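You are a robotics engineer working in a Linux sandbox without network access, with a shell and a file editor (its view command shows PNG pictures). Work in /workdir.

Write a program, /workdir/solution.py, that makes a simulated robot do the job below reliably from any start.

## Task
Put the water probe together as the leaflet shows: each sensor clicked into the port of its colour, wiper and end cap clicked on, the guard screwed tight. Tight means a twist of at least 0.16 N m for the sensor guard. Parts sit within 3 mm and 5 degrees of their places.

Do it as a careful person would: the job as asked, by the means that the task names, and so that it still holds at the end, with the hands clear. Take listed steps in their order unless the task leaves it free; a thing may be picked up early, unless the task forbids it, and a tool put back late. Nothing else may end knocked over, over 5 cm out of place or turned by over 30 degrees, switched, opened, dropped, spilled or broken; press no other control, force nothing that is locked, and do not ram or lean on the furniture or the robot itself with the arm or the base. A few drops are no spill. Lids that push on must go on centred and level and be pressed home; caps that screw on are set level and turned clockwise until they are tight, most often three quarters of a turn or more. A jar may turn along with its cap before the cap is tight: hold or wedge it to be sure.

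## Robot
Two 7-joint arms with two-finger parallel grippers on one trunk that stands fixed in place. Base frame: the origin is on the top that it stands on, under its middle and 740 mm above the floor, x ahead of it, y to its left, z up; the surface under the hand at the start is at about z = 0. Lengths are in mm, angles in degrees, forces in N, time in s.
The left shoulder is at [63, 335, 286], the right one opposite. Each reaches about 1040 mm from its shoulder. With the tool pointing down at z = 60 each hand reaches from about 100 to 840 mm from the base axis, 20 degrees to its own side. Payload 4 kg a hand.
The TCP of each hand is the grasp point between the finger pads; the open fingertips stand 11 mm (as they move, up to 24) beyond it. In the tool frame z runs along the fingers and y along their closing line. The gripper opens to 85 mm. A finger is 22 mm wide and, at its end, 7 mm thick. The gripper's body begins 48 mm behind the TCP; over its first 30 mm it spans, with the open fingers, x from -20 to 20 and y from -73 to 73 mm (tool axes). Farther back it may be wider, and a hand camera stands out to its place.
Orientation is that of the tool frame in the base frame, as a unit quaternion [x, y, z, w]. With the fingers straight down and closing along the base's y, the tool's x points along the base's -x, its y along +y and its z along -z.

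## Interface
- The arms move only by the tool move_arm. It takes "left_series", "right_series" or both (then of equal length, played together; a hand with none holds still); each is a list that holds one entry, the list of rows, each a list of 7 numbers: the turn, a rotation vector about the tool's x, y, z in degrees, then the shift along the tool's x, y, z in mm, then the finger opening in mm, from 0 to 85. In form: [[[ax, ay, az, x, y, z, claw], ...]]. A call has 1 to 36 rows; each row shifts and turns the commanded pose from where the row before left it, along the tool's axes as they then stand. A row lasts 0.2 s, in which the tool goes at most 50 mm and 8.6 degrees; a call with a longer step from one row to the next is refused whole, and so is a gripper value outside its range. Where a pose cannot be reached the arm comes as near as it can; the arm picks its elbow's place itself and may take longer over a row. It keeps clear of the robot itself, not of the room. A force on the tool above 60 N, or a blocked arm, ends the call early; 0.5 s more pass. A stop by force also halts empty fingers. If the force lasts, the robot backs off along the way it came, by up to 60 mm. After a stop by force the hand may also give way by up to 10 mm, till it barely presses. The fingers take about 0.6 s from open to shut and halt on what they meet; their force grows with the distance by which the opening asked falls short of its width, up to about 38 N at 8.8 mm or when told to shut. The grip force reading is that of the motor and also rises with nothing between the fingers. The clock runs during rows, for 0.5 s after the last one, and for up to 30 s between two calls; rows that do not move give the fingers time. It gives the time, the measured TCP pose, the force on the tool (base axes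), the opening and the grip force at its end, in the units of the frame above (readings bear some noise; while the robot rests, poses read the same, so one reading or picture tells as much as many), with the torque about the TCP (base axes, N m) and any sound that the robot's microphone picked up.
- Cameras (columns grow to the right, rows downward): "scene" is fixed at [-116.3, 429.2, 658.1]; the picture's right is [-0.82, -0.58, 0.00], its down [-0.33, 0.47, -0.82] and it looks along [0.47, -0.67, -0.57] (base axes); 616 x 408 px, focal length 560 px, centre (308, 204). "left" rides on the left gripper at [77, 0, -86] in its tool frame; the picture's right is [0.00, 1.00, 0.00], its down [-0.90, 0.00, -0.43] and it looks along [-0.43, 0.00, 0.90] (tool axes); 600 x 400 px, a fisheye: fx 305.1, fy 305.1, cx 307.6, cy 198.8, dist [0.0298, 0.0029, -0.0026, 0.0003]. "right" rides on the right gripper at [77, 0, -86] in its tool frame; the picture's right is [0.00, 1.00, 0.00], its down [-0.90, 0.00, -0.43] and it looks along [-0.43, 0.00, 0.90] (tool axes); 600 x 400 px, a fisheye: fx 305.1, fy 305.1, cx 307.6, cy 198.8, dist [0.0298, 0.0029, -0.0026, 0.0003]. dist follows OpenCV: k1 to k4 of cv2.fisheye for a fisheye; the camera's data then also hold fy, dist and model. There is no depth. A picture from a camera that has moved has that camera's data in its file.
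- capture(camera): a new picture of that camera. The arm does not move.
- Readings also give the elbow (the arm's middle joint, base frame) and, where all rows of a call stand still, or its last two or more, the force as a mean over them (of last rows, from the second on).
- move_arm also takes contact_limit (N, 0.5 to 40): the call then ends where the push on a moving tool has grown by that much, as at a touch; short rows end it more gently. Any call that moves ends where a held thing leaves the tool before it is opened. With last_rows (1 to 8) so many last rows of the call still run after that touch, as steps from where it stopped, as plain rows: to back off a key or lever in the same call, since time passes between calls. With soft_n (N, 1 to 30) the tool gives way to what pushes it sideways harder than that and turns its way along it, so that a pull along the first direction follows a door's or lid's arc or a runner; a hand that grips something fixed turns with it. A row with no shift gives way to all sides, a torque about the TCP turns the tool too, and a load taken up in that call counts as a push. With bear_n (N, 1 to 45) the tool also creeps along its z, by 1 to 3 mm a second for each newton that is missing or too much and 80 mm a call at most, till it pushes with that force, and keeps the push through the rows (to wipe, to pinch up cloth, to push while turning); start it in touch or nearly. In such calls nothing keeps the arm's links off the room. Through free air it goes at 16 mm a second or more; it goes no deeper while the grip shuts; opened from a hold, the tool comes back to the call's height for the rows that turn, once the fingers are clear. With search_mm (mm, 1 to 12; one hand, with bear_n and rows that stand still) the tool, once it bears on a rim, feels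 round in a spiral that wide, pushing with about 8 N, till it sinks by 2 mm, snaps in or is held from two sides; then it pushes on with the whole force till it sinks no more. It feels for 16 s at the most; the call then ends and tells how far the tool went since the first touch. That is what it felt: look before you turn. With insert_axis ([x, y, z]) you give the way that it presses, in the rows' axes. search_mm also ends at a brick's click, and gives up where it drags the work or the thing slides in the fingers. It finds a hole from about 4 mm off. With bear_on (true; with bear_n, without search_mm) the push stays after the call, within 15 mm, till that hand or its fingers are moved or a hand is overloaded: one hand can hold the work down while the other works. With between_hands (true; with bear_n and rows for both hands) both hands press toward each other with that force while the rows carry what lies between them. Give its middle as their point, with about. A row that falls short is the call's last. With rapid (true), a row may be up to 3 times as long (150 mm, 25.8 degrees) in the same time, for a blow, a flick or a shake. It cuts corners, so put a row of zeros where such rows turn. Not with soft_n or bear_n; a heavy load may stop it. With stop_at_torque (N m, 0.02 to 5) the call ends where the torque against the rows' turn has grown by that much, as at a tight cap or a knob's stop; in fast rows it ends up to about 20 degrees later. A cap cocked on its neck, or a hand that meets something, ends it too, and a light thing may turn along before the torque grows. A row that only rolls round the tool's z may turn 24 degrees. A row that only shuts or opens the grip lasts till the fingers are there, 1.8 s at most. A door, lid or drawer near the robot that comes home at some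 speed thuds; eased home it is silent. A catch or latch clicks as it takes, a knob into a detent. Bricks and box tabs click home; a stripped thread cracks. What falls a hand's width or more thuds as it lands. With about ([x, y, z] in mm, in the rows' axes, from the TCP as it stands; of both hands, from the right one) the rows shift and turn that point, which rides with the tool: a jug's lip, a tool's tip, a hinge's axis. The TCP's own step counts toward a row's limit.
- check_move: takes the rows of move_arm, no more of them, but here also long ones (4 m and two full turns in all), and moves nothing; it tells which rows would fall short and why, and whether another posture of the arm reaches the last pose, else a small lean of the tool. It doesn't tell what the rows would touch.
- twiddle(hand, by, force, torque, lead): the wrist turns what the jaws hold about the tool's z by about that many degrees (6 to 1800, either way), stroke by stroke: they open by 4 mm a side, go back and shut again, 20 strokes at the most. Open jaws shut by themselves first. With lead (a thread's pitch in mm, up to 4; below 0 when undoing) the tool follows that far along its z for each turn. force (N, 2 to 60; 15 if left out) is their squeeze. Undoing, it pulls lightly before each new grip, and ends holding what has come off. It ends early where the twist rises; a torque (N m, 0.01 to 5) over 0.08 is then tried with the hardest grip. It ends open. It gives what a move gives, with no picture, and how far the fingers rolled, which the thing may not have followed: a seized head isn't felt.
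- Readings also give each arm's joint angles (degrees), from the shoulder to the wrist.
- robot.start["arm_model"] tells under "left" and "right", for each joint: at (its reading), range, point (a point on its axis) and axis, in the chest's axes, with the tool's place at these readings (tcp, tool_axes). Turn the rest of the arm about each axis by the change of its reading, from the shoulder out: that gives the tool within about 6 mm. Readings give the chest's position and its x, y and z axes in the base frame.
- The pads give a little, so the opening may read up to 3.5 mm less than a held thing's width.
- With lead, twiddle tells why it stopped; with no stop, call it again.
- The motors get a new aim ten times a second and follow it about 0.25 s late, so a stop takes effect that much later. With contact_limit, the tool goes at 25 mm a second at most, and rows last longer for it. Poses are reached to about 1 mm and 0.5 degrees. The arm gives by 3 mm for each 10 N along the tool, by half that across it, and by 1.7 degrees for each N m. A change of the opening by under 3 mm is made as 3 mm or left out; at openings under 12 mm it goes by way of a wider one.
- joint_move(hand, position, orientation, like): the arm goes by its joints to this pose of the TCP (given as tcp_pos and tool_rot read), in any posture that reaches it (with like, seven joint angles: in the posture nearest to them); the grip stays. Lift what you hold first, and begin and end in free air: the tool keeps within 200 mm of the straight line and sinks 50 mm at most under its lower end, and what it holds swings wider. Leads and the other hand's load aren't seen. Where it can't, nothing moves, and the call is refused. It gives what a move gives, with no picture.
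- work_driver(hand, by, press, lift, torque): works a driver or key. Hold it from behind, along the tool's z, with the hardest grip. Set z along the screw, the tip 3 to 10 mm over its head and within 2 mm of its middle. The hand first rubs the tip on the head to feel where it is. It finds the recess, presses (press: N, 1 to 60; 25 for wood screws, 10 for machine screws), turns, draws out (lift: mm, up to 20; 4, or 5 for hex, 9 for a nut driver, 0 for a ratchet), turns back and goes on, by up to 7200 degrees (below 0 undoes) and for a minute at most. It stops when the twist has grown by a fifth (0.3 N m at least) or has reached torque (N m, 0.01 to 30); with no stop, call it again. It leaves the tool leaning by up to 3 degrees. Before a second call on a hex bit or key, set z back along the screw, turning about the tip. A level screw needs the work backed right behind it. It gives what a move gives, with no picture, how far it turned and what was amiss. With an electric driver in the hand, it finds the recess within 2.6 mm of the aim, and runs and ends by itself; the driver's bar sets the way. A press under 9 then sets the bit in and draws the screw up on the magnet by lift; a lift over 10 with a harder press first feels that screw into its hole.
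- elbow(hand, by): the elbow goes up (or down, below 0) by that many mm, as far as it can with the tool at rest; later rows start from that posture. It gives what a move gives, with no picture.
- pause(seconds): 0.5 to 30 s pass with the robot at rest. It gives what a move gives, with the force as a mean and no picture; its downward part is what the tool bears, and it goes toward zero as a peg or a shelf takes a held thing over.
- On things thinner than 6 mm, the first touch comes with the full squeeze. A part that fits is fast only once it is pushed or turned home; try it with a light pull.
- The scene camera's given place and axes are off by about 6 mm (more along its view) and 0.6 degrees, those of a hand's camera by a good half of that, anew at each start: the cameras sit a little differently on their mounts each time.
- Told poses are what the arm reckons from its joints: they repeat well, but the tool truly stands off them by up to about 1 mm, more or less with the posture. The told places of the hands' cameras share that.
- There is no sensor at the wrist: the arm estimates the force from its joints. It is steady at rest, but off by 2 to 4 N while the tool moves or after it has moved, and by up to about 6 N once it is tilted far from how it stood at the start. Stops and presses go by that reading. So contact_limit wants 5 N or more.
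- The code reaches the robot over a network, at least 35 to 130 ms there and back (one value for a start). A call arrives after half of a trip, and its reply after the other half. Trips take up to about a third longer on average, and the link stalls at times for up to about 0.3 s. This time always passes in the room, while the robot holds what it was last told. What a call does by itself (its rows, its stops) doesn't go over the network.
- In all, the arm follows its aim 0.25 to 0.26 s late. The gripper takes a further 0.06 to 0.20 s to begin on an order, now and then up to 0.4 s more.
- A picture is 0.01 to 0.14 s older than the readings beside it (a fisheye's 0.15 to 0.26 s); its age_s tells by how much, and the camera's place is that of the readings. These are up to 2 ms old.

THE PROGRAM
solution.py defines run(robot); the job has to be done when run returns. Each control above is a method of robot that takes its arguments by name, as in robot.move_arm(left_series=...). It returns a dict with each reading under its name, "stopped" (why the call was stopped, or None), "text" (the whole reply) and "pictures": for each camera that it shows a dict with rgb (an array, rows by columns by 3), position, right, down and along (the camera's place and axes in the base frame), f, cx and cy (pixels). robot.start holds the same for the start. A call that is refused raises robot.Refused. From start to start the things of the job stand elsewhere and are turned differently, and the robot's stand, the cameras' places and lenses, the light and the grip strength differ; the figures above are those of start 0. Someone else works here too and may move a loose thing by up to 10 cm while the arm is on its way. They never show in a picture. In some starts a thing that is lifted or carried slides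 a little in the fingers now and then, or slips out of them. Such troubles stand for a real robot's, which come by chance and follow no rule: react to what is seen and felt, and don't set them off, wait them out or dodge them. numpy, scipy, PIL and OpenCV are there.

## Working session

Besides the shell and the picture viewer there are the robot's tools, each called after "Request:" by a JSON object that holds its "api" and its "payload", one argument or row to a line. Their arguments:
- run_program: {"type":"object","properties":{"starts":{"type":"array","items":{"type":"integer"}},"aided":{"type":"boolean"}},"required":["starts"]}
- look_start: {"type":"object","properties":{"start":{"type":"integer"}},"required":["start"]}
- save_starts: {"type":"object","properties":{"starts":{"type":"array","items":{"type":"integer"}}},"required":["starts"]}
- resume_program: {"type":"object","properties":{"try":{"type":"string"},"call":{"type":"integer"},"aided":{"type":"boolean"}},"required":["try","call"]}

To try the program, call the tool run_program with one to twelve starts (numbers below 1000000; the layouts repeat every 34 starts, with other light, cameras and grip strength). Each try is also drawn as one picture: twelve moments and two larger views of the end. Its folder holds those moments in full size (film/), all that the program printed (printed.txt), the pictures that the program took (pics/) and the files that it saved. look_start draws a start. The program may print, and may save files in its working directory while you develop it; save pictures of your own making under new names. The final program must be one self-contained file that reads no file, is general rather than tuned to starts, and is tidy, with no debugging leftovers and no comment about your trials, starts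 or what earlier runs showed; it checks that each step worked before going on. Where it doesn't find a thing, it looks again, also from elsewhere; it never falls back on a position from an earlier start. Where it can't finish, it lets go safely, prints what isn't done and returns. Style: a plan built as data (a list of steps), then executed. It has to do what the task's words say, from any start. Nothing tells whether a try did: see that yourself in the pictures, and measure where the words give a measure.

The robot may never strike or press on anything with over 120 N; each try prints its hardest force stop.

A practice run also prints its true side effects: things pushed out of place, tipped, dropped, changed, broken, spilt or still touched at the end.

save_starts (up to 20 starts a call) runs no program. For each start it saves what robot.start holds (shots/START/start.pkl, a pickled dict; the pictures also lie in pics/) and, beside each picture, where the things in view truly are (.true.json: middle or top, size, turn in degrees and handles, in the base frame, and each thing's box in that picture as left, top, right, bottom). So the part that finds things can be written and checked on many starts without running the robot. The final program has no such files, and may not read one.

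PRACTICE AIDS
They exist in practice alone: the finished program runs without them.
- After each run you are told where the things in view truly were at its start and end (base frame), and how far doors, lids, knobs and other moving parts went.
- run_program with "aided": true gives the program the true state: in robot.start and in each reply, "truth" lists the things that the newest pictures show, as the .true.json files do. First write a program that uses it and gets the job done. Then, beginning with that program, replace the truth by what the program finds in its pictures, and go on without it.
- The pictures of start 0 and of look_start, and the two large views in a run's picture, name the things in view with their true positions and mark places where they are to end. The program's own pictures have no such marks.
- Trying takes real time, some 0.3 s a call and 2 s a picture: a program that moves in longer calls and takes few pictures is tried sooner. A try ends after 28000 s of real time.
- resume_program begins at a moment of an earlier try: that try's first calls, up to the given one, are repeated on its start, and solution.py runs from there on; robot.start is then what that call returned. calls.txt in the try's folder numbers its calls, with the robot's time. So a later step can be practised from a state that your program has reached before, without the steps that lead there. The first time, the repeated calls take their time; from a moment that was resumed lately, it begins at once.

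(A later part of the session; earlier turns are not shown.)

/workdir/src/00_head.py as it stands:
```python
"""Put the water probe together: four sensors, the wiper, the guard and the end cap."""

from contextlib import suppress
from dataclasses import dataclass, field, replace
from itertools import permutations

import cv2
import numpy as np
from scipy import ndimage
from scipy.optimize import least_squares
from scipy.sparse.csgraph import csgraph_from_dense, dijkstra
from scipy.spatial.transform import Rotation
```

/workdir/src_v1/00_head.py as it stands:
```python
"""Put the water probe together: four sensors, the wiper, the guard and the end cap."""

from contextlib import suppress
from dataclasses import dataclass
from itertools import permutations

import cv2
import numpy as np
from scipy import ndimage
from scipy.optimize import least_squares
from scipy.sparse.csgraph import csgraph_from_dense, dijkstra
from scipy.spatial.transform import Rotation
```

```bash
cd /workdir; cat src/80_steps* src/90_run*; cat dev/trace.py; cat dev/sum.sh
```

```text
# ---------------------------------------------------------------- handling a part

FIRM = (0.5, 0.5, 0.5, 0.6, 0.8, 0)     # the spread of a held part that has not slid
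SLID = (1.5, 0.6, 5, 1, 6, 0)
DRAG = 35.0
HOPS = [(0, 0), (2, 0), (-2, 0), (0, 2), (0, -2), (4, 0), (-4, 0), (2, 2), (-2, -2), (2, -2), (-2, 2)]


def grasp(arm, part, place):
    """Shut the fingers on a part, which they centre between them."""
    held = inverse(arm.tool) @ place
    rot = swing(held[:3, 2], held[:3, 2] * (1, 0, 1)) @ held[:3, :3]
    arm.set_opening(0)
    arm.part, arm.held = part, frame(rot, carry(held, part.hold * EZ) * (1, 0, 1) - part.hold * rot[:, 2])
    arm.check_hold()


def reach(arm, goal, part):
    """Bring the open fingers to a tool frame near a part."""
    if arm.feel(goal, 5) and arm.feel(goal, 5) and np.linalg.norm((goal - arm.tool)[:3, 3]) > 3:
        raise Setback(f"something is in the way to the {part.name}")


def pick_up(bench, grip):
    """Lift a part with a chosen grip."""
    arm, part = grip.arm, grip.part
    place = bench.places[part]
    tool = inverse(place) @ grip.way[-1]
    note("grip", arm.side, part.hold, grip.opening, "lean", angle_between(-tool[:3, 2], EZ), tool[2, 0], carry(inverse(tool), part.hold * EZ))  # DEV
    bench.check_probe(arm)
    arm.set_opening(grip.opening)
    bench.go(arm, arm.best_posture([grip.way[0], grip.way[-1]], bench.room(part))[1], bench.room())
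    for distance, shift in ((22, 2.0), (0, 1.0)):
        place, support = bench.refit_resting(part, place, [arm.capture()], shift)
        if support < SHOWN - 0.04:
            raise Setback(f"the {part.name} is no longer where it was")
        reach(arm, place @ tool @ frame(pos=-distance * EZ), part)
    grasp(arm, part, place)
    bench.origin, bench.state["clicked"] = bench.places.pop(part), False
    arm.rise(45)
    arm.check_hold()


def measure(arm, view, blocks, spread, pitch=0.0):
    """The held part's frame in the tool's as a view shows it, and the support."""
    place = arm.tool @ arm.held
    along, across = place[:3, 2], unit(np.cross(arm.tool[:3, 1], place[:3, 2]))
    pivot = frame(np.array([across, np.cross(along, across), along]).T, carry(place, arm.part.hold * EZ))
    local = inverse(pivot) @ place
    pivot, support = fit(arm.part.solids(local, bars=False), pivot @ frame(turn(EY, pitch)), spread, [view], blocks)
    note_fit("held", arm.part, place, pivot @ local, support, arm.part.solids(place, bars=False), [view])  # DEV
    return inverse(arm.tool) @ pivot @ local, support


def has_slid(bench, arm):
    """Look at the held part, and take up any slide in the fingers. Tells whether there was one."""
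    view, blocks = arm.capture(), bench.assembly(arm.part)
    arm.check_hold()
    _, firm = measure(arm, view, blocks, FIRM)
    held, support = measure(arm, view, blocks, SLID)
    if support < SHOWN:
        held, support = max([(held, support)] + [measure(arm, view, blocks, SLID, pitch) for pitch in (-30, -15, 15, 30)],
                            key=lambda result: result[1])
    slid = support > max(firm + 0.03, SHOWN) and np.linalg.norm((held - arm.held)[:3, 3]) > 2.5
    if slid:
        note("SLID", (held - arm.held)[:3, 3], angle_between(held[:3, 2], arm.held[:3, 2]))  # DEV
        arm.held = held
    return slid


def hover(bench, arm, goal):
    """Carry the held part to above goal."""
    for _ in range(4):
        room = bench.room()
        _, posture, _ = cheapest(arm, room, *place_ways(arm.part, goal, inverse(arm.held), room, -1.0))
        bench.go(arm, posture, room)
        if not has_slid(bench, arm):
            return
    raise Setback(f"the {arm.part.name} keeps sliding in the fingers")


def aim(bench, arm, goal):
    """Where to send the held part's foot so that it comes to goal, by a picture of it from just above."""
    view, part = arm.capture(), arm.part
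    held, support = measure(arm, view, bench.assembly(part), FIRM)
    if support > SHOWN - 0.07:
        goal = shifted(goal, arm.tool[:3, :3] @ (arm.held - held)[:3, 3] * (1, 1, 0))
    before = bench.home(part)
    if part != GUARD and np.linalg.norm((goal - before)[:3, 3]) < 10:
        bench.refit_probe(view, 1.0, part.solids(arm.tool @ arm.held))
    return shifted(goal, (bench.home(part) - before)[:3, 3])


def sink(arm, goal):
    """Lower the held part towards goal until it stands on something."""
    for _ in range(3):
        before = arm.above(goal)
        if not arm.feel(arm.aligned(goal), 2.5) or before - arm.above(goal) < 1.5 or arm.above(goal) < 4:
            break


def feel_round(arm):
    """Press down and feel round for the opening."""
    arm.play(arm.still(4), bear_n=8, search_mm=4, insert_axis=(arm.tool[:3, :3].T @ -EZ).tolist())


def set_down(bench, arm, goal, depth):
    """Lower the held part into a place of some depth; where it stands up on the rim, try a little to the side."""
    part, probe = arm.part, bench.probe
    hover(bench, arm, goal)
    for hop in HOPS:
        arm.feel(arm.aligned(shifted(goal, (depth + 12) * EZ)), 5)
        across = unit(arm.tool[:3, 1] * (1, 1, 0))
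        bench.probe = probe
        spot = shifted(aim(bench, arm, goal), hop[0] * np.cross(across, EZ) + hop[1] * across)
        arm.settle(arm.aligned(shifted(spot, (depth + 4) * EZ)))
        sink(arm, shifted(spot, -2 * EZ))
        note("lowered", hop, arm.above(goal), "foot off", (arm.tool @ arm.held - spot)[:2, 3], true_of(arm, part))  # DEV
        if part == CAP and depth and arm.above(goal) > 3.5:
            feel_round(arm)
            note("searched", arm.above(goal), true_of(arm, part))  # DEV
        arm.check_hold()
        if arm.above(goal) < max(depth / 2, 4):
            return
        arm.rise(hover_height(part) - arm.above(goal))
        if has_slid(bench, arm):
            hover(bench, arm, goal)
    raise Setback(f"the {part.name} does not go in")


def let_go(arm):
    arm.set_opening(arm.part.width + {WIPER: 9, GUARD: 24, CAP: 24}.get(arm.part, 5))
    arm.part = None
    arm.rise(45)


def free_places(bench, part):
    """Frames at which a part could be set down, at the spots with the most room round them."""
    spots = carry(bench.board, [(x, y, 40) for x in (-40, 0) for y in (-360, -310, -170, -130, 130, 170, 310, 360)])
    room = np.minimum((bench.things(part) + bench.robot_base()).gap(spots[:, None], 0), 110)
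    for spot in spots[np.argsort(np.linalg.norm(spots - bench.places[part][:3, 3], axis=1) / 12 - room)[:3]]:
        axes = [EZ] if part == CAP else turn(EZ, np.array([90.0, 270, 135, 225, 45, 315])) @ EX
        for axis in axes:
            yield part.resting(axis_frame(spot - part.length / 2 * axis, axis), bench.ground())


def plan_move(bench, part):
    """A grip and a goal for setting a part down where it is easy to take, or None."""
    place, room = bench.places[part], bench.room(part)
    if not choose_grip(bench.arms, part, place, place, room):
        return None
    for goal in free_places(bench, part):
        later = choose_grip(bench.arms, part, goal, bench.stand(part), room)
        grip = later and later.cost < 150 and choose_grip(bench.arms, part, place, goal, room)
        if grip:
            return grip, goal
    return None


def plan_drag(bench, part):
    """The arm, its posture and the tool's way for drawing a part by its top towards more room."""
    place, room = bench.places[part], bench.room(part)
    balls, things = part.balls(place), bench.things(part) + bench.robot_base()
    if (balls[:, 2] - balls[:, 3]).max() < BOARD_TOP - 1:
        things.boxes.append(bench.ground().boxes[1])
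    tops = [carry(place, part.length * EZ)] if upright(place) else [
        carry(place, hold * EZ) + replace(part, holds=(hold,)).width / 2 * EZ for hold in part.holds]
    rots = [swing(-EZ, way) @ turn(EZ, yaw) @ DOWN for way in (-EZ, *cone(25, range(0, 360, 60))) for yaw in range(0, 360, 30)]
    ways, costs = [], []
    for shift in DRAG * turn(EZ, np.arange(0, 360, 30.0)) @ EX:
        gaps = np.array([things.gap(balls[:, None, :3] + share * shift, balls[:, 3:]) for share in (0, 0.25, 0.5, 1)])
        if gaps.min() > min(gaps[0].min(), 0) - 1:
            above = things.gap((tops[0] + shift + 90 * EZ)[None, None], 0)[0]
            for top in tops:
                tools = [frame(rot, top - (fingertip(0) + 12 * np.hypot(*rot[:2, 2])) * rot[:, 2]) for rot in rots]
                ways += [[shifted(tool, move) for move in (30 * EZ, 0, shift / 2, shift)] for tool in tools]
                costs += [60 * np.hypot(*rot[:2, 2]) - 4 * np.minimum(gaps[1:], 30).mean() - min(above, 110) for rot in rots]
    if not ways:
        raise Setback(f"the {part.name} is shut in")
    costs = np.array(costs) - min(costs) + tightness(room, ways, hand_balls(0), 0.8)
    arm, posture, index = cheapest_arm(bench.arms, room, ways, costs)
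    return arm, posture, ways[index]


def drag(bench, part):
    arm, posture, way = plan_drag(bench, part)
    arm.set_opening(0)
    bench.go(arm, posture, bench.room())
    arm.feel(shifted(way[1], -6 * EZ), 2.5)
    note("drag", arm.tool[2, 3] - way[1][2, 3], way[-1][:3, 3] - way[1][:3, 3], true_of(arm, part))  # DEV
    arm.slide(shifted(arm.tool, way[-1][:3, 3] - way[1][:3, 3] - EZ), 4, contact_limit=14)
    arm.rise(50)
    note("dragged", true_of(arm, part))  # DEV


def make_way(bench, part):
    """Move a part that cannot be put on from where it is, or else a part close by, to where there is room."""
    balls = part.balls(bench.places[part])
    gaps = {other: other.solids(place).gap(balls[None, :, :3], balls[:, 3])[0] for other, place in bench.places.items()
            if not (other.plug and upright(place))}
    for other in sorted((other for other in gaps if gaps[other] < (20 if part in gaps else 70)), key=gaps.get):
        if other != part:
            bench.locate(other)
        move = plan_move(bench, other)
        if move:
            grip, goal = move
            note("moving aside", other.name, goal[:3, 3], goal[:3, 2])  # DEV
            pick_up(bench, grip)
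            set_down(bench, grip.arm, goal, 0)
            bench.places[other] = goal
            let_go(grip.arm)
            return
    if part not in gaps:
        raise Setback(f"there is no way to grip the {part.name}")
    drag(bench, part)


def put_on(bench, part):
    """Bring a part to its place on the probe and let it stand there."""
    for _ in range(5):
        if part in bench.fitted or bench.locate(part) is None:
            return
        grip = choose_grip(bench.arms, part, bench.places[part], bench.stand(part), bench.room(part))
        if grip:
            pick_up(bench, grip)
            set_down(bench, grip.arm, bench.stand(part), {GUARD: 72, CAP: 7}.get(part, PLUG))
            bench.fitted.append(part)
            let_go(grip.arm)
            return
        make_way(bench, part)
    raise Setback(f"there is no way to grip the {part.name}")


def come_above(bench, part, point, opening, yaws, height):
    """Bring a hand, pointing down, to some height above a point of a part on the probe. Returns its arm."""
    ways = [[frame(turn(EZ, yaw) @ DOWN, point + rise * EZ) for rise in (height, 0)] for yaw in yaws]
    room = bench.room(part)
    arm, posture, _ = cheapest_arm(bench.arms, room, ways, tightness(room, ways, hand_balls(opening), 1.0))
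    arm.set_opening(opening)
    bench.go(arm, posture, bench.room())
    return arm


# ---------------------------------------------------------------- the steps

TIGHT = 0.3             # N m


def find_bench(bench):
    """Find the board in the pictures from where the cameras stand, or else from higher up."""
    patch = Patch((0, -760), (700, 760), BOARD_TOP / 2, 5.0)
    for _ in range(2):
        views = [bench.scene()] + [arm.capture() for arm in bench.arms]
        board, score = find_board(views, trunk(), patch, np.arange(-45, 46, 3.0))
        note("board", board[:3, 3], score)  # DEV
        if score > 0.55:
            bench.site = bench.board = board
            bench.probe = board @ frame(pos=(-15, 0, PROBE_TOP))
            return
        for arm in bench.arms:
            arm.slide(frame(arm.tool[:3, :3], (300, arm.tool[1, 3], 430)))
    raise Setback("the board is not to be seen")


def read_ports(bench, arm):
    """Look at the ports from several sides: this gives their places and colours, and the camera's mount."""
    arm.mount, arm.calibrated = np.eye(4), False
    views, sightings = [], []
    for tilt, distance in ((10, 260), (35, 180), (35, 200), (10, 170), (35, 180), (25, 230), (25, 200)):
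        views.append(bench.look([arm], bench.probe[:3, 3], cone(tilt, range(0, 360, 45)), distance, views))
        ports = find_ports(views[-1], bench.probe, 12 if sightings else 45)
        if ports:
            sightings.append((views[-1], ports[0]))
            mount, bench.probe, misfit = calibrate(sightings, bench.probe)
            note("calibration", len(sightings), mount[:3, 3], bench.probe[:3, 3], misfit, ports[1])  # DEV
            if len(sightings) >= 5 and misfit < 1.2:
                arm.mount, arm.calibrated = mount, True
                order = min(permutations(sensor.port for sensor in SENSORS),
                            key=lambda order: np.abs(wrap(ports[1] - [HUES[colour][0] for colour in order])).sum())
                bench.ports.update(zip(order, port_points(np.eye(4))))
                return views
    raise Setback("the probe's ports are not to be seen")


def survey(bench):
    """Find the probe and all the parts."""
    find_bench(bench)
    clear_hands(bench)
    views = []
    for arm in bench.arms:
        views += read_ports(bench, arm)
        views += bench.sweep([spot for spot in NEAR_SPOTS if spot[1] * arm.kin.shoulder[1] > 0], [arm])
    bench.move_board(views, 2.0, np.arange(-4, 4.1, 0.5))
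    bench.site = bench.board
    bench.spot_all(views)


def click_home(bench, part):
    """Put a part on, and press it down with shut fingertips, ever harder, until it clicks."""
    put_on(bench, part)
    top = carry(bench.home(part), (part.length + fingertip(0)) * EZ)
    arm = come_above(bench, part, top, 0, range(0, 360, 15), 30)
    for height, step in ((8, 5), (-7, 2)):
        arm.feel(frame(arm.tool[:3, :3], top + height * EZ), step)
    note("touched", arm.tool[2, 3] - top[2])  # DEV
    for force in (16, 24, 31, 38, 45):
        if arm.tool[2, 3] > top[2] - 4 and not bench.state["clicked"]:
            arm.play(arm.still(8), bear_n=force)
    height = arm.tool[2, 3] - top[2]
    note("pressed", bench.state["clicked"], force, height, true_of(arm, part))  # DEV
    arm.rise(50)
    if abs(height) > 4:
        bench.fitted.remove(part)
        raise Setback(f"the {part.name} is not in its place")
    if not bench.state["clicked"]:
        raise Setback(f"the {part.name} did not click")


def take_guard(bench):
    """Take the guard, where it stands round the sensors, by its upper ring from above. Returns the arm,
    and how far the highest point of its foot stood above its seat."""
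    place = bench.find_on_probe(GUARD)
    if place is None:
        raise Setback("the guard is not on the probe")
    ring = carry(place, GUARD.hold * EZ)
    lean = (ring - bench.probe[:3, 3]) * (1, 1, 0)
    yaws = np.degrees(np.arctan2(lean[1], lean[0])) + np.arange(90, 450, 180 if np.linalg.norm(lean) > 3 else 30)
    arm = come_above(bench, GUARD, ring + 10 * EZ, 85, yaws, 45)
    closer, support = bench.refit(GUARD, place, [arm.capture()], (1, 1, 0.3, 0.5, 0.5, 0))
    place = closer if support > SHOWN else place
    foot, ring = place[:3, 3], carry(place, GUARD.hold * EZ)
    across = arm.tool[:3, 1]
    reach(arm, frame(arm.tool[:3, :3], ring + 10 * EZ - across * np.clip((ring - foot) @ across, -8, 8)), GUARD)
    grasp(arm, GUARD, place)
    return arm, foot[2] - bench.home(GUARD)[2, 3] + GUARD.width / 2 * np.hypot(*place[:2, 2])


def set_on_thread(bench, arm):
    """Lift the guard off the rim of the neck, and lower it again, level and centred."""
    seat = bench.home(GUARD)
    arm.rise(NECK + 3 - arm.above(seat), 3)
    spot = aim(bench, arm, seat)
    arm.settle(arm.aligned(shifted(spot, (NECK + 3) * EZ)))
    sink(arm, shifted(spot, (THREAD_START - 2) * EZ))
    note("neck", arm.above(seat), true_of(arm, GUARD))  # DEV
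    if arm.above(seat) > (THREAD_START + NECK) / 2:
        feel_round(arm)
        note("neck searched", arm.above(seat), true_of(arm, GUARD))  # DEV
    arm.play([[0, 0, 8, 0, 0, 0, 0]] * 8, bear_n=6, stop_at_torque=TIGHT)
    note("neck turned", arm.above(seat), true_of(arm, GUARD))  # DEV


def screw_on(bench, part):
    """Put the guard on, set it level on its thread, and turn it until it is tight."""
    put_on(bench, part)
    for _ in range(4):
        arm, height = take_guard(bench)
        note("guard stands at", height)  # DEV
        if height < NECK - 2.7:
            break
        set_on_thread(bench, arm)
        let_go(arm)
    else:
        raise Setback("the guard does not go over the neck")
    arm.play([[0, 0, 8, 0, 0, 0, 0]] * 5, bear_n=6, stop_at_torque=TIGHT)
    stops = 0
    for _ in range(7):
        reply = arm.call("twiddle", hand=arm.side, by=360, force=30, torque=TIGHT, lead=PITCH)
        note("twiddled", reply["stopped"], reply["fingers rolled"], true_of(arm, part), true_of(arm, None))  # DEV
        stops = stops + 1 if "torque" in (reply["stopped"] or "") else 0
        tight = stops > 1 and reply["fingers rolled"] < 20
        if tight:
            break
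    let_go(arm)
    place = bench.find_on_probe(part)
    if not tight or place is None or place[2, 3] > bench.home(part)[2, 3] + 3.5:
        raise Setback("the guard is not screwed home")


def clear_hands(bench):
    for arm in bench.arms:
        bench.park(arm)


def back_off(bench):
    """Put back what is held, and raise the hands."""
    for arm in bench.arms:
        part = arm.part
        if part and part not in bench.fitted:
            with suppress(Setback):
                arm.rise(np.clip(hover_height(part) - arm.above(bench.home(part)), 0, 100))
                arm.check_hold()
                set_down(bench, arm, bench.origin, part.plug * upright(bench.origin))
            with suppress(Setback):
                arm.check_hold()
                sink(arm, shifted(arm.tool @ arm.held, -arm.above(bench.origin) * EZ))
                bench.places[part] = bench.origin
        arm.part = None
        if arm.tool[2, 3] < 250:
            if arm.read("gripper_width") > 4:
                arm.set_opening(min(arm.read("gripper_width") + 8, 85))
            arm.rise(50)


# ---------------------------------------------------------------- the plan

ATTEMPTS = 6
PLAN = [
    ("find the probe and its parts", survey, ()),
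    ("click in the red sensor", click_home, (RED,)),
    ("click in the blue sensor", click_home, (BLUE,)),
    ("click in the green sensor", click_home, (GREEN,)),
    ("click in the yellow sensor", click_home, (YELLOW,)),
    ("click in the wiper", click_home, (WIPER,)),
    ("screw the guard tight", screw_on, (GUARD,)),
    ("click on the end cap", click_home, (CAP,)),
    ("take the hands clear", clear_hands, ()),
]


def carry_out(bench, name, action, arguments):
    """Try one step until it has worked, looking the bench over again after a setback. Tells whether it did."""
    for attempt in range(ATTEMPTS):
        try:
            note("STEP", name)  # DEV
            if attempt and arguments:
                bench.look_over()
            action(bench, *arguments)
            print(f"Done: {name}.")
            return True
        except Setback as setback:
            print(f"Setback, trying to {name}: {setback}.")
            note("SETBACK", setback)  # DEV
            with suppress(Setback):
                back_off(bench)
    return False


def run(robot):
    bench = Bench(robot)
    for index, step in enumerate(PLAN):
        if not carry_out(bench, *step):
            print("Not done: " + "; ".join(name for name, _, _ in PLAN[index:]) + ".")
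            return
    print("The probe is put together.")
import time, pickle, os
from PIL import Image
np.set_printoptions(precision=1, suppress=True, linewidth=200)
KNOWN = ('taken','mean','time_s','chest','stopped','text','pictures','truth','tcp_pos','tool_rot','_force','wrist_torque','gripper_width','joint angles','elbow','joints allow','arm_model')
NCALL = [0]
def trace(arm, control, arguments, reply):
    NCALL[0] += 1
    if control in ('capture','check_move'): return
    extra = {k: v for k, v in reply.items() if not any(n in k for n in KNOWN)}
    opts = {k: v for k, v in arguments.items() if k not in ('hand','position','orientation','like','left_series','right_series')}
    dq = '' if 'like' not in arguments else 'dq %.0f' % np.abs(arm.posture - arguments['like']).max()
    log(f"  #{NCALL[0]} {reply['time_s']:.0f}s {arm.side[0]} {control[:5]} {opts or ''} p{arm.read('tcp_pos')} z{np.round(arm.tool[:3,2],2).tolist()} F{arm.read('force')} w{arm.read('gripper_width')} g{arm.read('grip_force')} q{arm.posture.round().astype(int)} {dq} {reply['stopped'] or ''} {extra or ''}")
def tr(r, *names):
    return [(t['name'][:8], t['centre'], t['yaw'], t['tilt']) for t in r.get('truth', []) if any(n in t['name'] for n in names)]

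def log(*a):
    with open('log.txt', 'a') as f: print(*a, file=f)

NVIEW=[0]; LAST={'truth':{}}
def note(*a):
    log('>>',*[round(float(x),2) if isinstance(x,(float,np.floating)) else x for x in a],f'[cpu {time.process_time():.0f}]')
def trace_view(view):
    NVIEW[0]+=1; view.number=NVIEW[0]; arm=view.arm
    p=dict(view.picture); p['rgb']=cv2.imencode('.png',p['rgb'])[1]
    pickle.dump((p,arm.state.get('truth'),{k:v for k,v in arm.state.items() if k not in ('pictures','truth','arm_model','text')},arm.side,arm.mount if arm.calibrated else None),open(f'v{NVIEW[0]:03d}.pkl','wb'))
    for t in arm.state.get('truth') or []: LAST['truth'][t['name']]=t
    log(f'  view {NVIEW[0]} (call {NCALL[0]})')
def true_of(arm,part):
    T=[t for t in arm.state.get('truth') or [] if (part.name if part else 'probe body') in t['name']]
    return f"TRUE {T[0]['centre']} tilt {T[0]['tilt']} yaw {T[0]['yaw']}" if T else ''
NFIT=[0]
def note_fit(kind,part,before,after,support,shape,views):
    c=carry(after,part.length/2*EZ) if part else after[:3,3]; a=after[:3,2]
    T=LAST['truth'].get([n for n in LAST['truth'] if (part.name if part else 'probe body') in n][0]) if any((part.name if part else 'probe body') in n for n in LAST['truth']) else None
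    err=f"err {c-T['centre']-(0,0,0 if part else 37.5)} T{T['tilt']}/{T['yaw']:.0f}" if T else ''
    NFIT[0]+=1
    with open('fits.pkl','ab') as f: pickle.dump((NFIT[0],kind,part.name if part else None,before,after,support,[getattr(v,'number',0) for v in views],(shape.cylinders,shape.colours)),f)
    log(f">> fit{NFIT[0]} {kind} {part.name if part else ''} s={support:.2f} c{c} tilt {np.degrees(np.arccos(np.clip(a[2],-1,1))):.1f} head {np.degrees(np.arctan2(*((a[1],a[0]) if part else (after[1,0],after[0,0])))):.1f} foot moved {after[:3,3]-before[:3,3]} {err} v{[getattr(v,'number',0) for v in views]}")
#!/bin/bash
# brief per-run digest
for r in "$@"; do echo "== $r"; grep -h -E "lowered|SLID|stands|searched|SETBACK|moving aside|drag|TRUE.*twiddled|held thing left" $r/log.txt | grep -v -E "lowered \(0, 0\) (-?[0-3]\.|[5-7]\..*, 1[23][0-9].0\])" | cut -c3-150 | sed 's/foot off//; s/\[cpu.*//'; done
```

```bash
cd /workdir; grep -n "#24[0-9] \|#25[0-9] " runs/029_start12/log.txt | head -3; awk '/#236 /{f=1} f{print; n++} n>48{exit}' runs/029_start12/log.txt | cut -c1-230
```

```text
357:  #240 470s l joint  p[ 218.4 -303.6   93.2] z[0.29, -0.33, -0.9] F[-1.1  1.9 -0.9] w82.0 g0.1 q[ 96  47  24  87  -6  26 -96] dq 0  
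360:  #242 472s l move_ {'contact_limit': 6} p[ 227.3 -315.    64. ] z[0.29, -0.33, -0.9] F[-0.5  1.9 -1. ] w82.0 g0.0 q[ 95  51  22  85  -7  24 -96]   
363:  #244 474s l move_ {'contact_limit': 6} p[ 234.1 -322.    44.3] z[0.3, -0.33, -0.89] F[-0.4  0.7 -1. ] w82.0 g0.1 q[ 94  54  22  83  -7  23 -96]   
  #236 463s l joint  p[ 295.1 -144.5  222.4] z[-0.22, -0.15, -0.96] F[-1.2  3.3 -0.2] w85.1 g0.0 q[ 42  36 -23  78  -2  68 -32] dq 1  
  view 54 (call 237)
>> fit71 probe  s=0.48 c[ 273.3 -169.5   83. ] tilt 0.0 head -1.2 foot moved [-0.1 -1.8  0. ] err [ 1.3  0.5 -0.5] T0/-91 v[54]
  #238 464s l move_  p[ 295.3 -144.1  222.5] z[-0.21, -0.15, -0.97] F[-1.2  3.3 -0.2] w82.0 g0.1 q[ 42  36 -23  78  -2  68 -32]   
  #239 468s l joint  p[ 232.5 -231.8  224.2] z[0.11, -0.26, -0.96] F[-0.6  3.5 -0.5] w82.0 g0.0 q[ 82  31  13  84  -7  50 -79] dq 1  
  #240 470s l joint  p[ 218.4 -303.6   93.2] z[0.29, -0.33, -0.9] F[-1.1  1.9 -0.9] w82.0 g0.1 q[ 96  47  24  87  -6  26 -96] dq 0  
  view 55 (call 241)
>> fit72 rest guard s=0.59 c[ 206.7 -333.3   36.5] tilt 91.1 head -164.0 foot moved [-0.6 -0.3 -0. ] err [-0.3  0.7 -0.5] T90/180 v[55]
  #242 472s l move_ {'contact_limit': 6} p[ 227.3 -315.    64. ] z[0.29, -0.33, -0.9] F[-0.5  1.9 -1. ] w82.0 g0.0 q[ 95  51  22  85  -7  24 -96]   
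  view 56 (call 243)
>> fit73 rest guard s=0.65 c[ 206.7 -333.1   36.4] tilt 91.4 head -164.2 foot moved [ 0.   0.  -0.1] err [-0.3  0.9 -0.6] T90/180 v[56]
  #244 474s l move_ {'contact_limit': 6} p[ 234.1 -322.    44.3] z[0.3, -0.33, -0.89] F[-0.4  0.7 -1. ] w82.0 g0.1 q[ 94  54  22  83  -7  23 -96]   
  #245 476s l move_  p[ 234.1 -321.6   44. ] z[0.3, -0.33, -0.89] F[-0.4  1.5 -0.8] w58.0 g44.7 q[ 94  54  23  84  -7  23 -96]   
  #246 477s l move_  p[ 234.8 -322.1   89.7] z[0.3, -0.33, -0.89] F[-2.3  2.4 -1.3] w58.0 g44.7 q[ 94  49  24  82  -6  28 -95]   
  #247 480s l joint  p[ 376.1 -222.1  271. ] z[0.44, -0.06, -0.9] F[-0.9  1.  -1. ] w58.0 g45.2 q[ 81  38  19  66  12  64 -52] dq 1  
  #248 485s l joint  p[ 359.7 -136.1  205.5] z[0.83, 0.18, -0.53] F[-1.6  1.9 -0.9] w58.0 g45.0 q[86 45  1 89 61 73 -8] dq 0  
  #249 487s l joint  p[ 265.9 -168.4  203.8] z[0.98, -0.12, -0.17] F[-2.   3.4 -1.6] w58.0 g44.8 q[ 97  53  -8 101  84  88  25] dq 0  
  #250 488s l joint  p[ 265.8 -168.2  189.9] z[0.98, -0.12, -0.17] F[-3.   2.1 -1.3] w58.0 g44.5 q[ 97  55  -7 101  85  88  23] dq 1  
  view 57 (call 251)
>> fit74 held guard s=0.76 c[ 273.2 -169.   219.8] tilt 1.0 head 117.5 foot moved [-0.  -0.5  0.3] err [ 0.2 -1.  -0.2] T2/148 v[57]
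>> fit75 held guard s=0.78 c[ 273.3 -168.9  220. ] tilt 1.4 head 122.5 foot moved [ 0.3 -0.6  0.5] err [ 0.3 -0.9 -0. ] T2/148 v[57]
  #252 489s l move_ {'contact_limit': 6} p[ 265.1 -169.1  177.8] z[0.98, -0.12, -0.18] F[-2.6  2.9 -2.4] w58.0 g43.9 q[ 97  56  -8 101  85  88  23]   
  view 58 (call 253)
>> fit76 held guard s=0.72 c[ 272.7 -170.1  207.9] tilt 0.3 head 86.2 foot moved [-0.1 -0.5  0.5] err [-0.3 -1.1 -0.1] T1/148 v[58]
  #254 491s l move_ {'contact_limit': 6} p[ 265.5 -167.2  170. ] z[0.98, -0.12, -0.17] F[-1.1  2.7 -1.2] w58.0 g44.7 q[ 97  57  -7 101  85  88  22]   
  #255 491s l move_ {'contact_limit': 6} p[ 266.2 -168.5  171.2] z[0.98, -0.12, -0.18] F[-1.3  3.  -2.2] w58.0 g44.6 q[ 97  57  -7 101  85  87  22]   
  #256 492s l move_ {'contact_limit': 6} p[ 265.6 -168.5  170.5] z[0.98, -0.12, -0.18] F[-1.5  2.5 -1.7] w58.0 g44.5 q[ 97  57  -7 101  85  88  22]   
  #257 499s l move_ {'contact_limit': 6} p[ 264.1 -167.7   99.4] z[0.98, -0.13, -0.18] F[-2.7  2.6  0.7] w58.0 g44.6 q[98 66 -6 98 86 87 15]  stopped in row 31 (left hand): the force on the tool changed by as much as was asked; th
  #258 500s l move_ {'contact_limit': 6} p[ 264.1 -167.7   99.4] z[0.98, -0.12, -0.18] F[-3.3  3.9  1. ] w58.0 g44.5 q[98 66 -6 98 86 87 15]  stopped in row 3 (left hand): the force on the tool changed by as much as was asked; the
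>> lowered (0, 0) 4.95 foot off [-1.6  0.3] TRUE [272.0, -168.0, 130.0] tilt 1 yaw 147.0 [cpu 99]
  #259 502s l move_  p[ 264.1 -167.7   99.4] z[0.98, -0.12, -0.18] F[-3.1  2.9  0.5] w82.3 g0.0 q[98 66 -6 98 86 87 15]   
  #260 503s l move_  p[ 264.3 -167.7  144.8] z[0.98, -0.12, -0.18] F[-3.5  2.1 -2.6] w82.3 g0.1 q[ 97  60  -7 100  85  87  20]   
  #261 505s l move_  p[ 264.1 -167.9  144.5] z[0.98, -0.12, -0.18] F[-3.5  2.2 -2.6] w85.1 g0.1 q[ 97  60  -7 100  85  87  20]   
>> SETBACK the left arm finds no free way [cpu 101]
  #262 506s l move_  p[ 264.1 -167.9  144.5] z[0.98, -0.12, -0.18] F[-3.5  2.1 -2.6] w85.1 g0.0 q[ 97  60  -7 100  85  87  20]   
  #263 508s l move_  p[ 264.1 -166.9  194.4] z[0.98, -0.12, -0.18] F[-2.5  2.  -2.4] w85.1 g0.0 q[ 97  54  -8 101  84  88  25]   
>> STEP screw the guard tight [cpu 101]
  #264 510s l joint  p[ 259.7 -144.   212.6] z[0.93, 0.12, -0.34] F[-0.4  0.3  0.3] w85.1 g0.0 q[ 91  51 -15  91  71  94  17] dq 1  
  #265 514s l joint  p[244.  -54.1 208.7] z[0.15, -0.01, -0.99] F[-0.7  1.2  0.3] w85.1 g0.0 q[ 42  25 -40 102  28  60 -31] dq 1  
  view 59 (call 266)
  #267 516s l joint  p[ 267.2 -253.2  203.8] z[-0.0, -0.3, -0.95] F[-1.   2.8 -1.2] w85.1 g0.1 q[ 40  47 -54  77  39  58  -5] dq 2  
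  view 60 (call 268)
  #269 520s l joint  p[243.9 126.4 208.6] z[0.15, -0.0, -0.99] F[ 0.2  1.6 -1.3] w85.1 g0.1 q[  9   1 -46 127  10  48  -1] dq 2  
  view 61 (call 270)
  #271 524s l joint  p[200.1 369.3 400.5] z[0.0, 0.0, -1.0] F[-0.3  1.5 -1.1] w85.1 g0.1 q[-16 -23   0 106   0  97 -14] dq 0  
  #272 526s r joint  p[ 267.4 -488.1  210.2] z[-0.0, -0.05, -1.0] F[-1.4 -1.5  0.4] w84.8 g0.2 q[-103   40 -104  125 -137  -73   68] dq 1  
  view 62 (call 273)
  #274 530s r joint  p[ 263.9 -200.3  222.2] z[0.02, 0.27, -0.96] F[-1.6 -2.4  0.7] w84.8 g0.0 q[ -53   50 -120  132 -137  -67   62] dq 0  
  view 63 (call 275)
```

```bash
cd /workdir; cat dev/lib.py dev/bench0.py dev/g2.py; ls runs/029_start12 | head -20; ls runs/029_start12/film
```

```text
import sys,pickle,json,glob
for f in ['src/00_head.py','dev/trace.py']+sorted(glob.glob('/workdir/src/[1-9]*.py')):
    f=f if f.startswith('/') else '/workdir/'+f
    exec(compile(open(f).read(),f,'exec'))
class FakeArm:
    def __init__(s): s.mount=np.eye(4); s.calibrated=False
def grid_img(view,o,ex,ey,xr,yr,res,grid=10,gamma=1):
    xs=np.arange(xr[0],xr[1],res);ys=np.arange(yr[0],yr[1],res)
    X=np.array(o)+xs[None,:,None]*np.array(ex)+ys[:,None,None]*np.array(ey)
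    uv=view.project(X).astype(np.float32)
    im=cv2.remap(view.picture['rgb'],uv[...,0],uv[...,1],cv2.INTER_CUBIC)
    im=(255*(im/255.)**gamma).astype(np.uint8)
    if grid:
        for g in range(int(np.ceil(xr[0]/grid))*grid,int(xr[1]),grid):
            c=int(round((g-xr[0])/res)); im[::4,c]=(0,255,255) if g else (255,0,0); cv2.putText(im,str(g),(c+1,10),0,.33,(255,0,255))
        for g in range(int(np.ceil(yr[0]/grid))*grid,int(yr[1]),grid):
            c=int(round((g-yr[0])/res)); im[c,::4]=(0,255,255) if g else (255,0,0); cv2.putText(im,str(g),(1,c-1),0,.33,(255,0,255))
    return im
def save(f,ims,cols=None):
    cols=cols or len(ims); h=max(i.shape[0] for i in ims)
    rows=[np.hstack([np.pad(i,((0,max(j.shape[0] for j in ims[k:k+cols])-i.shape[0]),(0,3),(0,0))) for i in ims[k:k+cols]]) for k in range(0,len(ims),cols)]
    w=max(r.shape[1] for r in rows)
    cv2.imwrite(f,np.vstack([np.pad(r,((0,3),(0,w-r.shape[1]),(0,0))) for r in rows])[...,::-1].astype(np.uint8))
class FakeArm:
    def __init__(s,w=85,mount=None): s.mount=np.eye(4) if mount is None else mount; s.calibrated=mount is not None; s.w=w
    def read(s,n): return s.w
def start_of(i): return pickle.load(open(f'/workdir/shots/{i}/start.pkl','rb'))
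def truth_start(i):
    T={}
    for c in ('left','right','scene'):
        for t in json.load(open(f'/workdir/shots/{i}/pics/000_{c}.true.json'))['things']: T[t['name']]=t
    return T
def overlay(v,shape,blocks=None,crop=True,scale=3,size=150):
    im=np.clip(v.rgb**.7*190,0,255).astype(np.uint8)
    im=cv2.resize(im,None,fx=scale,fy=scale,interpolation=cv2.INTER_CUBIC)
    P,px,n,c=outline(v,shape,blocks or Solids())
    for p in px: cv2.circle(im,tuple(np.rint((p+.5)*scale-.5).astype(int).tolist()),1,(255,0,255),-1)
    if crop and len(px):
        m=(px.min(0)+px.max(0))/2*scale; h=max(np.ptp(px,axis=0).max()*scale/2+25,100)
        M=np.array([[size/h,0,size-m[0]*size/h],[0,size/h,size-m[1]*size/h]])
        im=cv2.warpAffine(im,M,(2*size,2*size),flags=cv2.INTER_AREA)
    return im
def loadv(f,mount=None):
    p,t,s=pickle.load(open(f+'.pkl','rb')); return View(p,FakeArm(s['left_gripper_width'],mount)),t,s
def tool_of(s,side='left'): return frame(Rotation.from_quat(s[side+'_tool_rot']).as_matrix(),s[side+'_tcp_pos'])
def desc(part,pl):
    a=pl[:3,2]; return f"c{carry(pl,part.length/2*EZ)} foot{pl[:3,3]} tilt{np.degrees(np.arccos(a[2])):.1f} head{np.degrees(np.arctan2(a[1],a[0])):.1f}"
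def lv(run,n):
    p,t,s,side,mount=pickle.load(open(f'/workdir/runs/{run}/v{n:03d}.pkl','rb'))
    p=dict(p); p['rgb']=cv2.imdecode(p['rgb'],1)
    v=View(p,FakeArm(s[side+'_gripper_width'],mount)); v.truth={x['name']:x for x in (t or [])}; v.state=s; v.side=side; v.tool=tool_of(s,side); v.number=n
    return v
def fits_of(run):
    out=[]
    with open(f'/workdir/runs/{run}/fits.pkl','rb') as f:
        while True:
            try: out.append(pickle.load(f))
            except EOFError: break
    return {r[0]:r for r in out}
def plain(v,scale=1):
    im=np.clip(v.rgb**.7*190,0,255).astype(np.uint8)
    return cv2.resize(im,None,fx=scale,fy=scale,interpolation=cv2.INTER_CUBIC)
exec(open('/workdir/dev/lib.py').read())
import os,re,time
def log(*a): 
    if VERBOSE: print(*a)
VERBOSE=False
def note_fit(kind,part,before,after,support,shape,views):
    FITS.append((kind,part,after,support))
FITS=[]
class FR:
    class Refused(Exception): pass
    def __init__(s,i): s.start=start_of(i)
PORTS=dict(red=(1,-1),blue=(1,1),green=(-1,-1),yellow=(-1,1))
def make_bench(i,parked=True):
    b=Bench(FR(i)); T=truth_start(i); p=np.array(T['probe body']['centre'])*(1,1,0)
    b.site=b.board=frame(pos=p+(15,0,0)); b.probe=frame(pos=p+PROBE_TOP*EZ)
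    b.ports.update({c:np.array([*o,0])*PORT_RADIUS/2**.5 for c,o in PORTS.items()})
    return b,T
def set_posture(arm,q):
    t=arm.kin.forward(q[None])[1][0]
    arm.state[arm.side+'_joint angles']=q; arm.state[arm.side+'_tcp_pos']=t[:3,3]; arm.state[arm.side+'_tool_rot']=Rotation.from_matrix(t[:3,:3]).as_quat()
def tname(part): return 'sensor guard' if part is GUARD else part.name
# choose_grip on displaced layouts
exec(open('dev/bench0.py').read())
def note(*a):
    global COST
    if a[0]=='grip cost': COST=a[1]
def lying(b,part,c,head):
    a=turn(EZ,head)@EX; return part.resting(axis_frame(np.array([*c[:2],30.])-part.length/2*a,a),b.ground())
def free(b,part,pl,gap=0.5):
    B=part.balls(pl); S=b.things(part)+b.robot_base()
    return S.gap(B[None,:,:3],B[:,3])[0]>gap
def scatter(b,part,c,r,rng,stand=False):
    while True:
        d=rng.uniform(0,r)*(turn(EZ,rng.uniform(0,360))@EX)
        pl=part.resting(frame(pos=np.array(c)+d),b.ground()) if stand else lying(b,part,np.array(c)+d,rng.uniform(0,360))
        if free(b,part,pl): return pl
def park(b):
    for arm in b.arms:
        arm.travel=lambda q,room,arm=arm: set_posture(arm,q)
        b.park(arm)
def layout(i,seed,r):
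    rng=np.random.default_rng(seed); b,T=make_bench(i)
    for s in SENSORS:
        c=T[s.name]['centre']; b.places[s]=frame(pos=(*c[:2],10))
    b.places[CAP]=scatter(b,CAP,T['end cap']['centre'],r,rng,True)
    b.places[GUARD]=scatter(b,GUARD,T['sensor guard']['centre'],max(r,10),rng)
    b.places[WIPER]=scatter(b,WIPER,T['wiper']['centre'],max(r,10),rng)
    park(b); return b,rng
def solve(b,part):
    out=''
    for _ in range(5):
        g=choose_grip(b.arms,part,b.places[part],b.stand(part),b.room(part))
        if g: return out+f'{g.arm.side[0]}{g.cost:.0f}'+('' if g.part.hold==part.hold else f'h{g.part.hold}')+('n' if g.opening-g.part.width<10 else '')
        try: ACT.clear(); make_way(b,part); out+=ACT[0]+'>'
        except Setback as e: return out+f'FAIL({e})'
    return out+'FAIL'
ACT=[]
def pick_up(b,g): ACT.append('mv'+g.part.name[:3])
def set_down(*a): pass
def let_go(*a): pass
def drag(b,part):
    arm,q,way=plan_drag(b,part); d=(way[-1]-way[1])[:3,3]; pl=b.places[part]; ACT.append('drag')
    if not upright(pl): ax=pl[:3,2]; al=ax*(ax@d); d=al+(d-al)*0.4
    b.places[part]=part.resting(shifted(pl,d),b.ground())
Bench.locate=lambda b,p:b.places[p]
if __name__=='__main__':
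  mode=sys.argv[1]
  for seed in range(int(sys.argv[2]),int(sys.argv[3])):
    b,rng=layout(seed%34,seed,100 if mode=='far' else 5); out=[]; t0=time.process_time()
    for part in PARTS:
        if mode=='drop':
            if part not in SENSORS: break
            b.places[part]=scatter(b,part,b.probe[:3,3]+(0,60,0),130,rng)
        d=desc(part,b.places[part]); r=solve(b,part) if mode=='drop' or part not in SENSORS or seed%3==0 else ''
        out.append(part.name[:3]+' '+r+(f'[{d.split("foot")[0]}{d.split("head")[1]}]' if 'FAIL' in r else ''))
        del b.places[part]; b.fitted.append(part)
    print(mode,seed,b.probe[:2,3],f'{time.process_time()-t0:.0f}s',*out,flush=True)
calls.txt
film
film.png
fits.pkl
log.txt
pics
printed.txt
solution.py
v001.pkl
v002.pkl
v003.pkl
v004.pkl
v005.pkl
v006.pkl
v007.pkl
v008.pkl
v009.pkl
v010.pkl
v011.pkl
v012.pkl
00_0s.png
01_28s.png
02_51s.png
03_116s.png
04_146s.png
05_212s.png
06_268s.png
07_371s.png
08_477s.png
09_604s.png
10_647s.png
11_705s.png
```

```bash
cd /workdir; grep -n -B7 -A3 "was refused" runs/029_start29/log.txt | cut -c1-260 | head -60; grep -n "joint_move" runs/029_start29/calls.txt | sed -n 1,2p | cut -c1-400; grep -n -i "refus" runs/029_start29/calls.txt | cut -c1-500 | head
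```

```text
413-  #265 512s l joint  p[ 292.8 -147.   222.9] z[-0.22, -0.15, -0.96] F[-0.4  0.3 -2.3] w85.1 g0.0 q[ 42  36 -23  77  -2  68 -32] dq 1  
414-  view 64 (call 266)
415->> fit99 probe  s=0.47 c[ 271.7 -169.6   83.1] tilt 0.0 head -0.3 foot moved [0.3 0.3 0. ] err [-0.3  0.4 -0.4] T0/-90 v[64]
416-  #267 513s l move_  p[ 293.1 -146.6  223. ] z[-0.22, -0.15, -0.96] F[-0.6  0.3 -2. ] w82.6 g0.1 q[ 42  36 -23  77  -2  68 -32]   
417-  #268 516s l joint  p[ 253.3 -213.3  214.7] z[-0.18, -0.12, -0.98] F[-0.5  0.9 -0.4] w82.6 g0.1 q[ 36  55 -68  67  39  78 -86] dq 4  
418-  #269 518s l joint  p[ 197.5 -286.4  149.4] z[-0.34, -0.14, -0.93] F[ 0.1  0.4 -1.3] w82.6 g0.1 q[ 43  74 -84  58  55  82 -90] dq 3  
419-  #270 520s l joint  p[ 165.9 -329.8  137.3] z[-0.37, -0.11, -0.92] F[ 0.1  0.9 -1. ] w82.6 g0.1 q[  54   87 -114   46   85   99 -121] dq 7  
420:>> SETBACK joint_move was refused: it found no way there; nothing moved [cpu 111]
421-  #271 522s l move_  p[ 166.4 -329.6  137.2] z[-0.36, -0.12, -0.92] F[ 0.   0.9 -1.1] w85.1 g0.1 q[  54   87 -114   46   85   99 -121]   
422-  #272 523s l move_  p[ 166.3 -329.4  187.4] z[-0.36, -0.12, -0.92] F[-0.1  1.1 -0.5] w85.1 g0.0 q[  56   82 -115   41   83  102 -120]   
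423->> STEP screw the guard tight [cpu 111]
--
479-  #305 604s l move_ {'contact_limit': 6} p[ 182.3 -312.9   45.1] z[0.0, -0.44, -0.9] F[ 0.1 -0.1 -0.5] w82.6 g0.0 q[  62   52  -25   90   40   20 -130]   
480-  #306 606s l move_  p[ 182.2 -312.9   46. ] z[0.0, -0.44, -0.9] F[ 0.3  0.3 -0.7] w57.6 g38.3 q[  62   52  -25   90   40   20 -130]   
481-  #307 607s l move_  p[ 182.2 -313.    90.8] z[0.0, -0.44, -0.9] F[-0.1 -0.6 -2.6] w57.6 g39.2 q[  60   49  -29   88   37   25 -127]   
482-  #308 610s l joint  p[ 200.7 -282.9  265. ] z[-0.14, -0.62, -0.77] F[-1.5 -0.6 -2.5] w57.6 g38.3 q[  40   33  -41   93    1   27 -100] dq 2  
483-  #309 613s l joint  p[ 173.3 -249.8  232. ] z[-0.31, -0.62, -0.72] F[-0.5 -0.2 -1.1] w57.6 g38.3 q[ 42  32 -28 101 -44  30 -60] dq 0  
484-  #310 616s l joint  p[ 218.6 -252.4  238.5] z[-0.24, -0.78, -0.58] F[-1.7 -0.9 -3. ] w57.6 g38.4 q[ 44  30 -17 109 -87  32 -21] dq 1  
485-  #311 618s l joint  p[ 237.6 -222.   271.8] z[-0.26, -0.91, -0.33] F[-2.4 -1.  -3.1] w57.6 g38.6 q[  39   32   -9  119 -106   54   -7] dq 1  
486:>> SETBACK joint_move was refused: it found no way there; nothing moved [cpu 134]
487-  #312 619s l move_  p[ 237.2 -222.2  271.8] z[-0.27, -0.91, -0.33] F[-2.4 -0.8 -3.1] w57.6 g38.3 q[  39   32   -9  118 -106   54   -7]   
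488-  #313 622s l move_ {'contact_limit': 6} p[ 236.5 -222.2  227.3] z[-0.26, -0.91, -0.33] F[-1.9 -0.6 -3.2] w57.6 g38.0 q[  40   38   -9  120 -111   56    2]  stopped in row 12 (left hand): the force on the tool changed by as much as was asked; the commanded
489-  #314 624s l move_ {'contact_limit': 6} p[ 236.8 -221.2  204.5] z[-0.26, -0.91, -0.33] F[-3.1 -1.  -2.7] w57.6 g38.2 q[  40   41   -9  121 -112   58    6]  stopped in row 9 (left hand): the force on the tool changed by as much as was asked; the commanded 
4:4 4.0 s joint_move
5:5 6.2 s joint_move
```

```bash
cd /workdir; for r in runs/028* runs/029*; do echo $r $(grep -h "grip cost" $r/log.txt | awk '{print $4}' | head -14); done; grep -n ">> grip" runs/029_start29/log.txt | tail -12 | cut -c1-150; cat /tmp/g2.txt | cut -c1-200 | tail -55
```

```text
runs/028_start0 13.0 36.91 19.47 31.16 51.57 114.0 32.57
runs/028_start12 13.02 36.48 24.73 30.77 57.07 inf inf inf inf inf inf
runs/028_start13 14.06 43.0 45.99 37.89 57.62 63.39 43.63
runs/028_start5 27.93 52.94 43.81 61.63 inf inf inf inf inf inf
runs/028_start6 12.44 22.39 inf inf inf inf inf
runs/028_start9 9.33 42.18 46.01 54.24 62.68 97.67 28.15
runs/029_start12 12.96 37.06 24.55 29.42 56.55 155.51
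runs/029_start19 12.05 29.7 28.97 22.98 inf 88.64 55.74 96.26 59.33 48.74 67.35
runs/029_start29 12.95 36.98 24.98 30.03 124.15 59.89 105.29 126.8 inf inf inf inf inf inf
runs/029_start3 12.95 40.84 26.89 36.72 64.15 44.64 49.95
runs/029_start5 30.12 45.94 43.86 59.48 inf 123.59 53.02 123.99 56.3 52.6 24.1
runs/029_start6 12.4 28.64 28.79 22.98 76.81 50.33 36.55
888:>> grip cost inf [cpu 324]
889:>> grip cost inf [cpu 328]
925:>> grip cost inf [cpu 344]
926:>> grip cost inf [cpu 348]
951:>> grip cost inf [cpu 363]
952:>> grip cost inf [cpu 367]
976:>> grip cost inf [cpu 381]
977:>> grip cost inf [cpu 385]
1001:>> grip cost inf [cpu 399]
1002:>> grip cost inf [cpu 403]
1026:>> grip cost inf [cpu 417]
1027:>> grip cost inf [cpu 421]
drop 0 [ 272. -170.] 41s red drag>mvred>l121 blu drag>l83 gre l94 yel r106
drop 1 [272. 230.] 263s red drag>r88 blu mvblu>l76 gre drag>drag>drag>drag>r183h22 yel drag>drag>mvyel>l126
drop 2 [222. 180.] 736s red drag>mvwip>mvred>l71 blu mvblu>l137 gre drag>r175h36 yel drag>drag>drag>drag>drag>FAIL[c[244.7 256.6  13.9] 13.9]
drop 3 [ 272. -170.] 30s red r62 blu mvend>drag>r75 gre l125 yel r138n
drop 4 [272.  30.] 23s red r74 blu l139h36 gre r119 yel drag>r132
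drop 5 [272. 230.] 32s red l114 blu l65 gre r150h36 yel mvyel>l128
drop 6 [272.  30.] 83s red mvgua>drag>drag>r99 blu mvend>drag>r158h36 gre mvgre>r96 yel r139
drop 7 [272. 130.] 149s red drag>drag>r168 blu l173 gre drag>r103h36 yel mvyel>r104
drop 8 [272. 230.] 98s red FAIL(no hand can get there)[c[178.3 339.2   5.9] 92.1] blu drag>r170n gre l112 yel drag>mvgua>drag>mvyel>l127
drop 9 [272. 130.] 98s red drag>mvend>drag>mvred>l67 blu l211h22 gre drag>r194h36 yel drag>drag>drag>drag>r124
drop 10 [ 272. -170.] 67s red drag>mvred>r69 blu mvblu>r70 gre l96 yel r143
drop 11 [ 272. -170.] 32s red drag>l120 blu l80 gre l125 yel drag>r121
drop 12 [ 272. -170.] 39s red l60 blu mvblu>l126 gre l108h36 yel mvyel>r143
```

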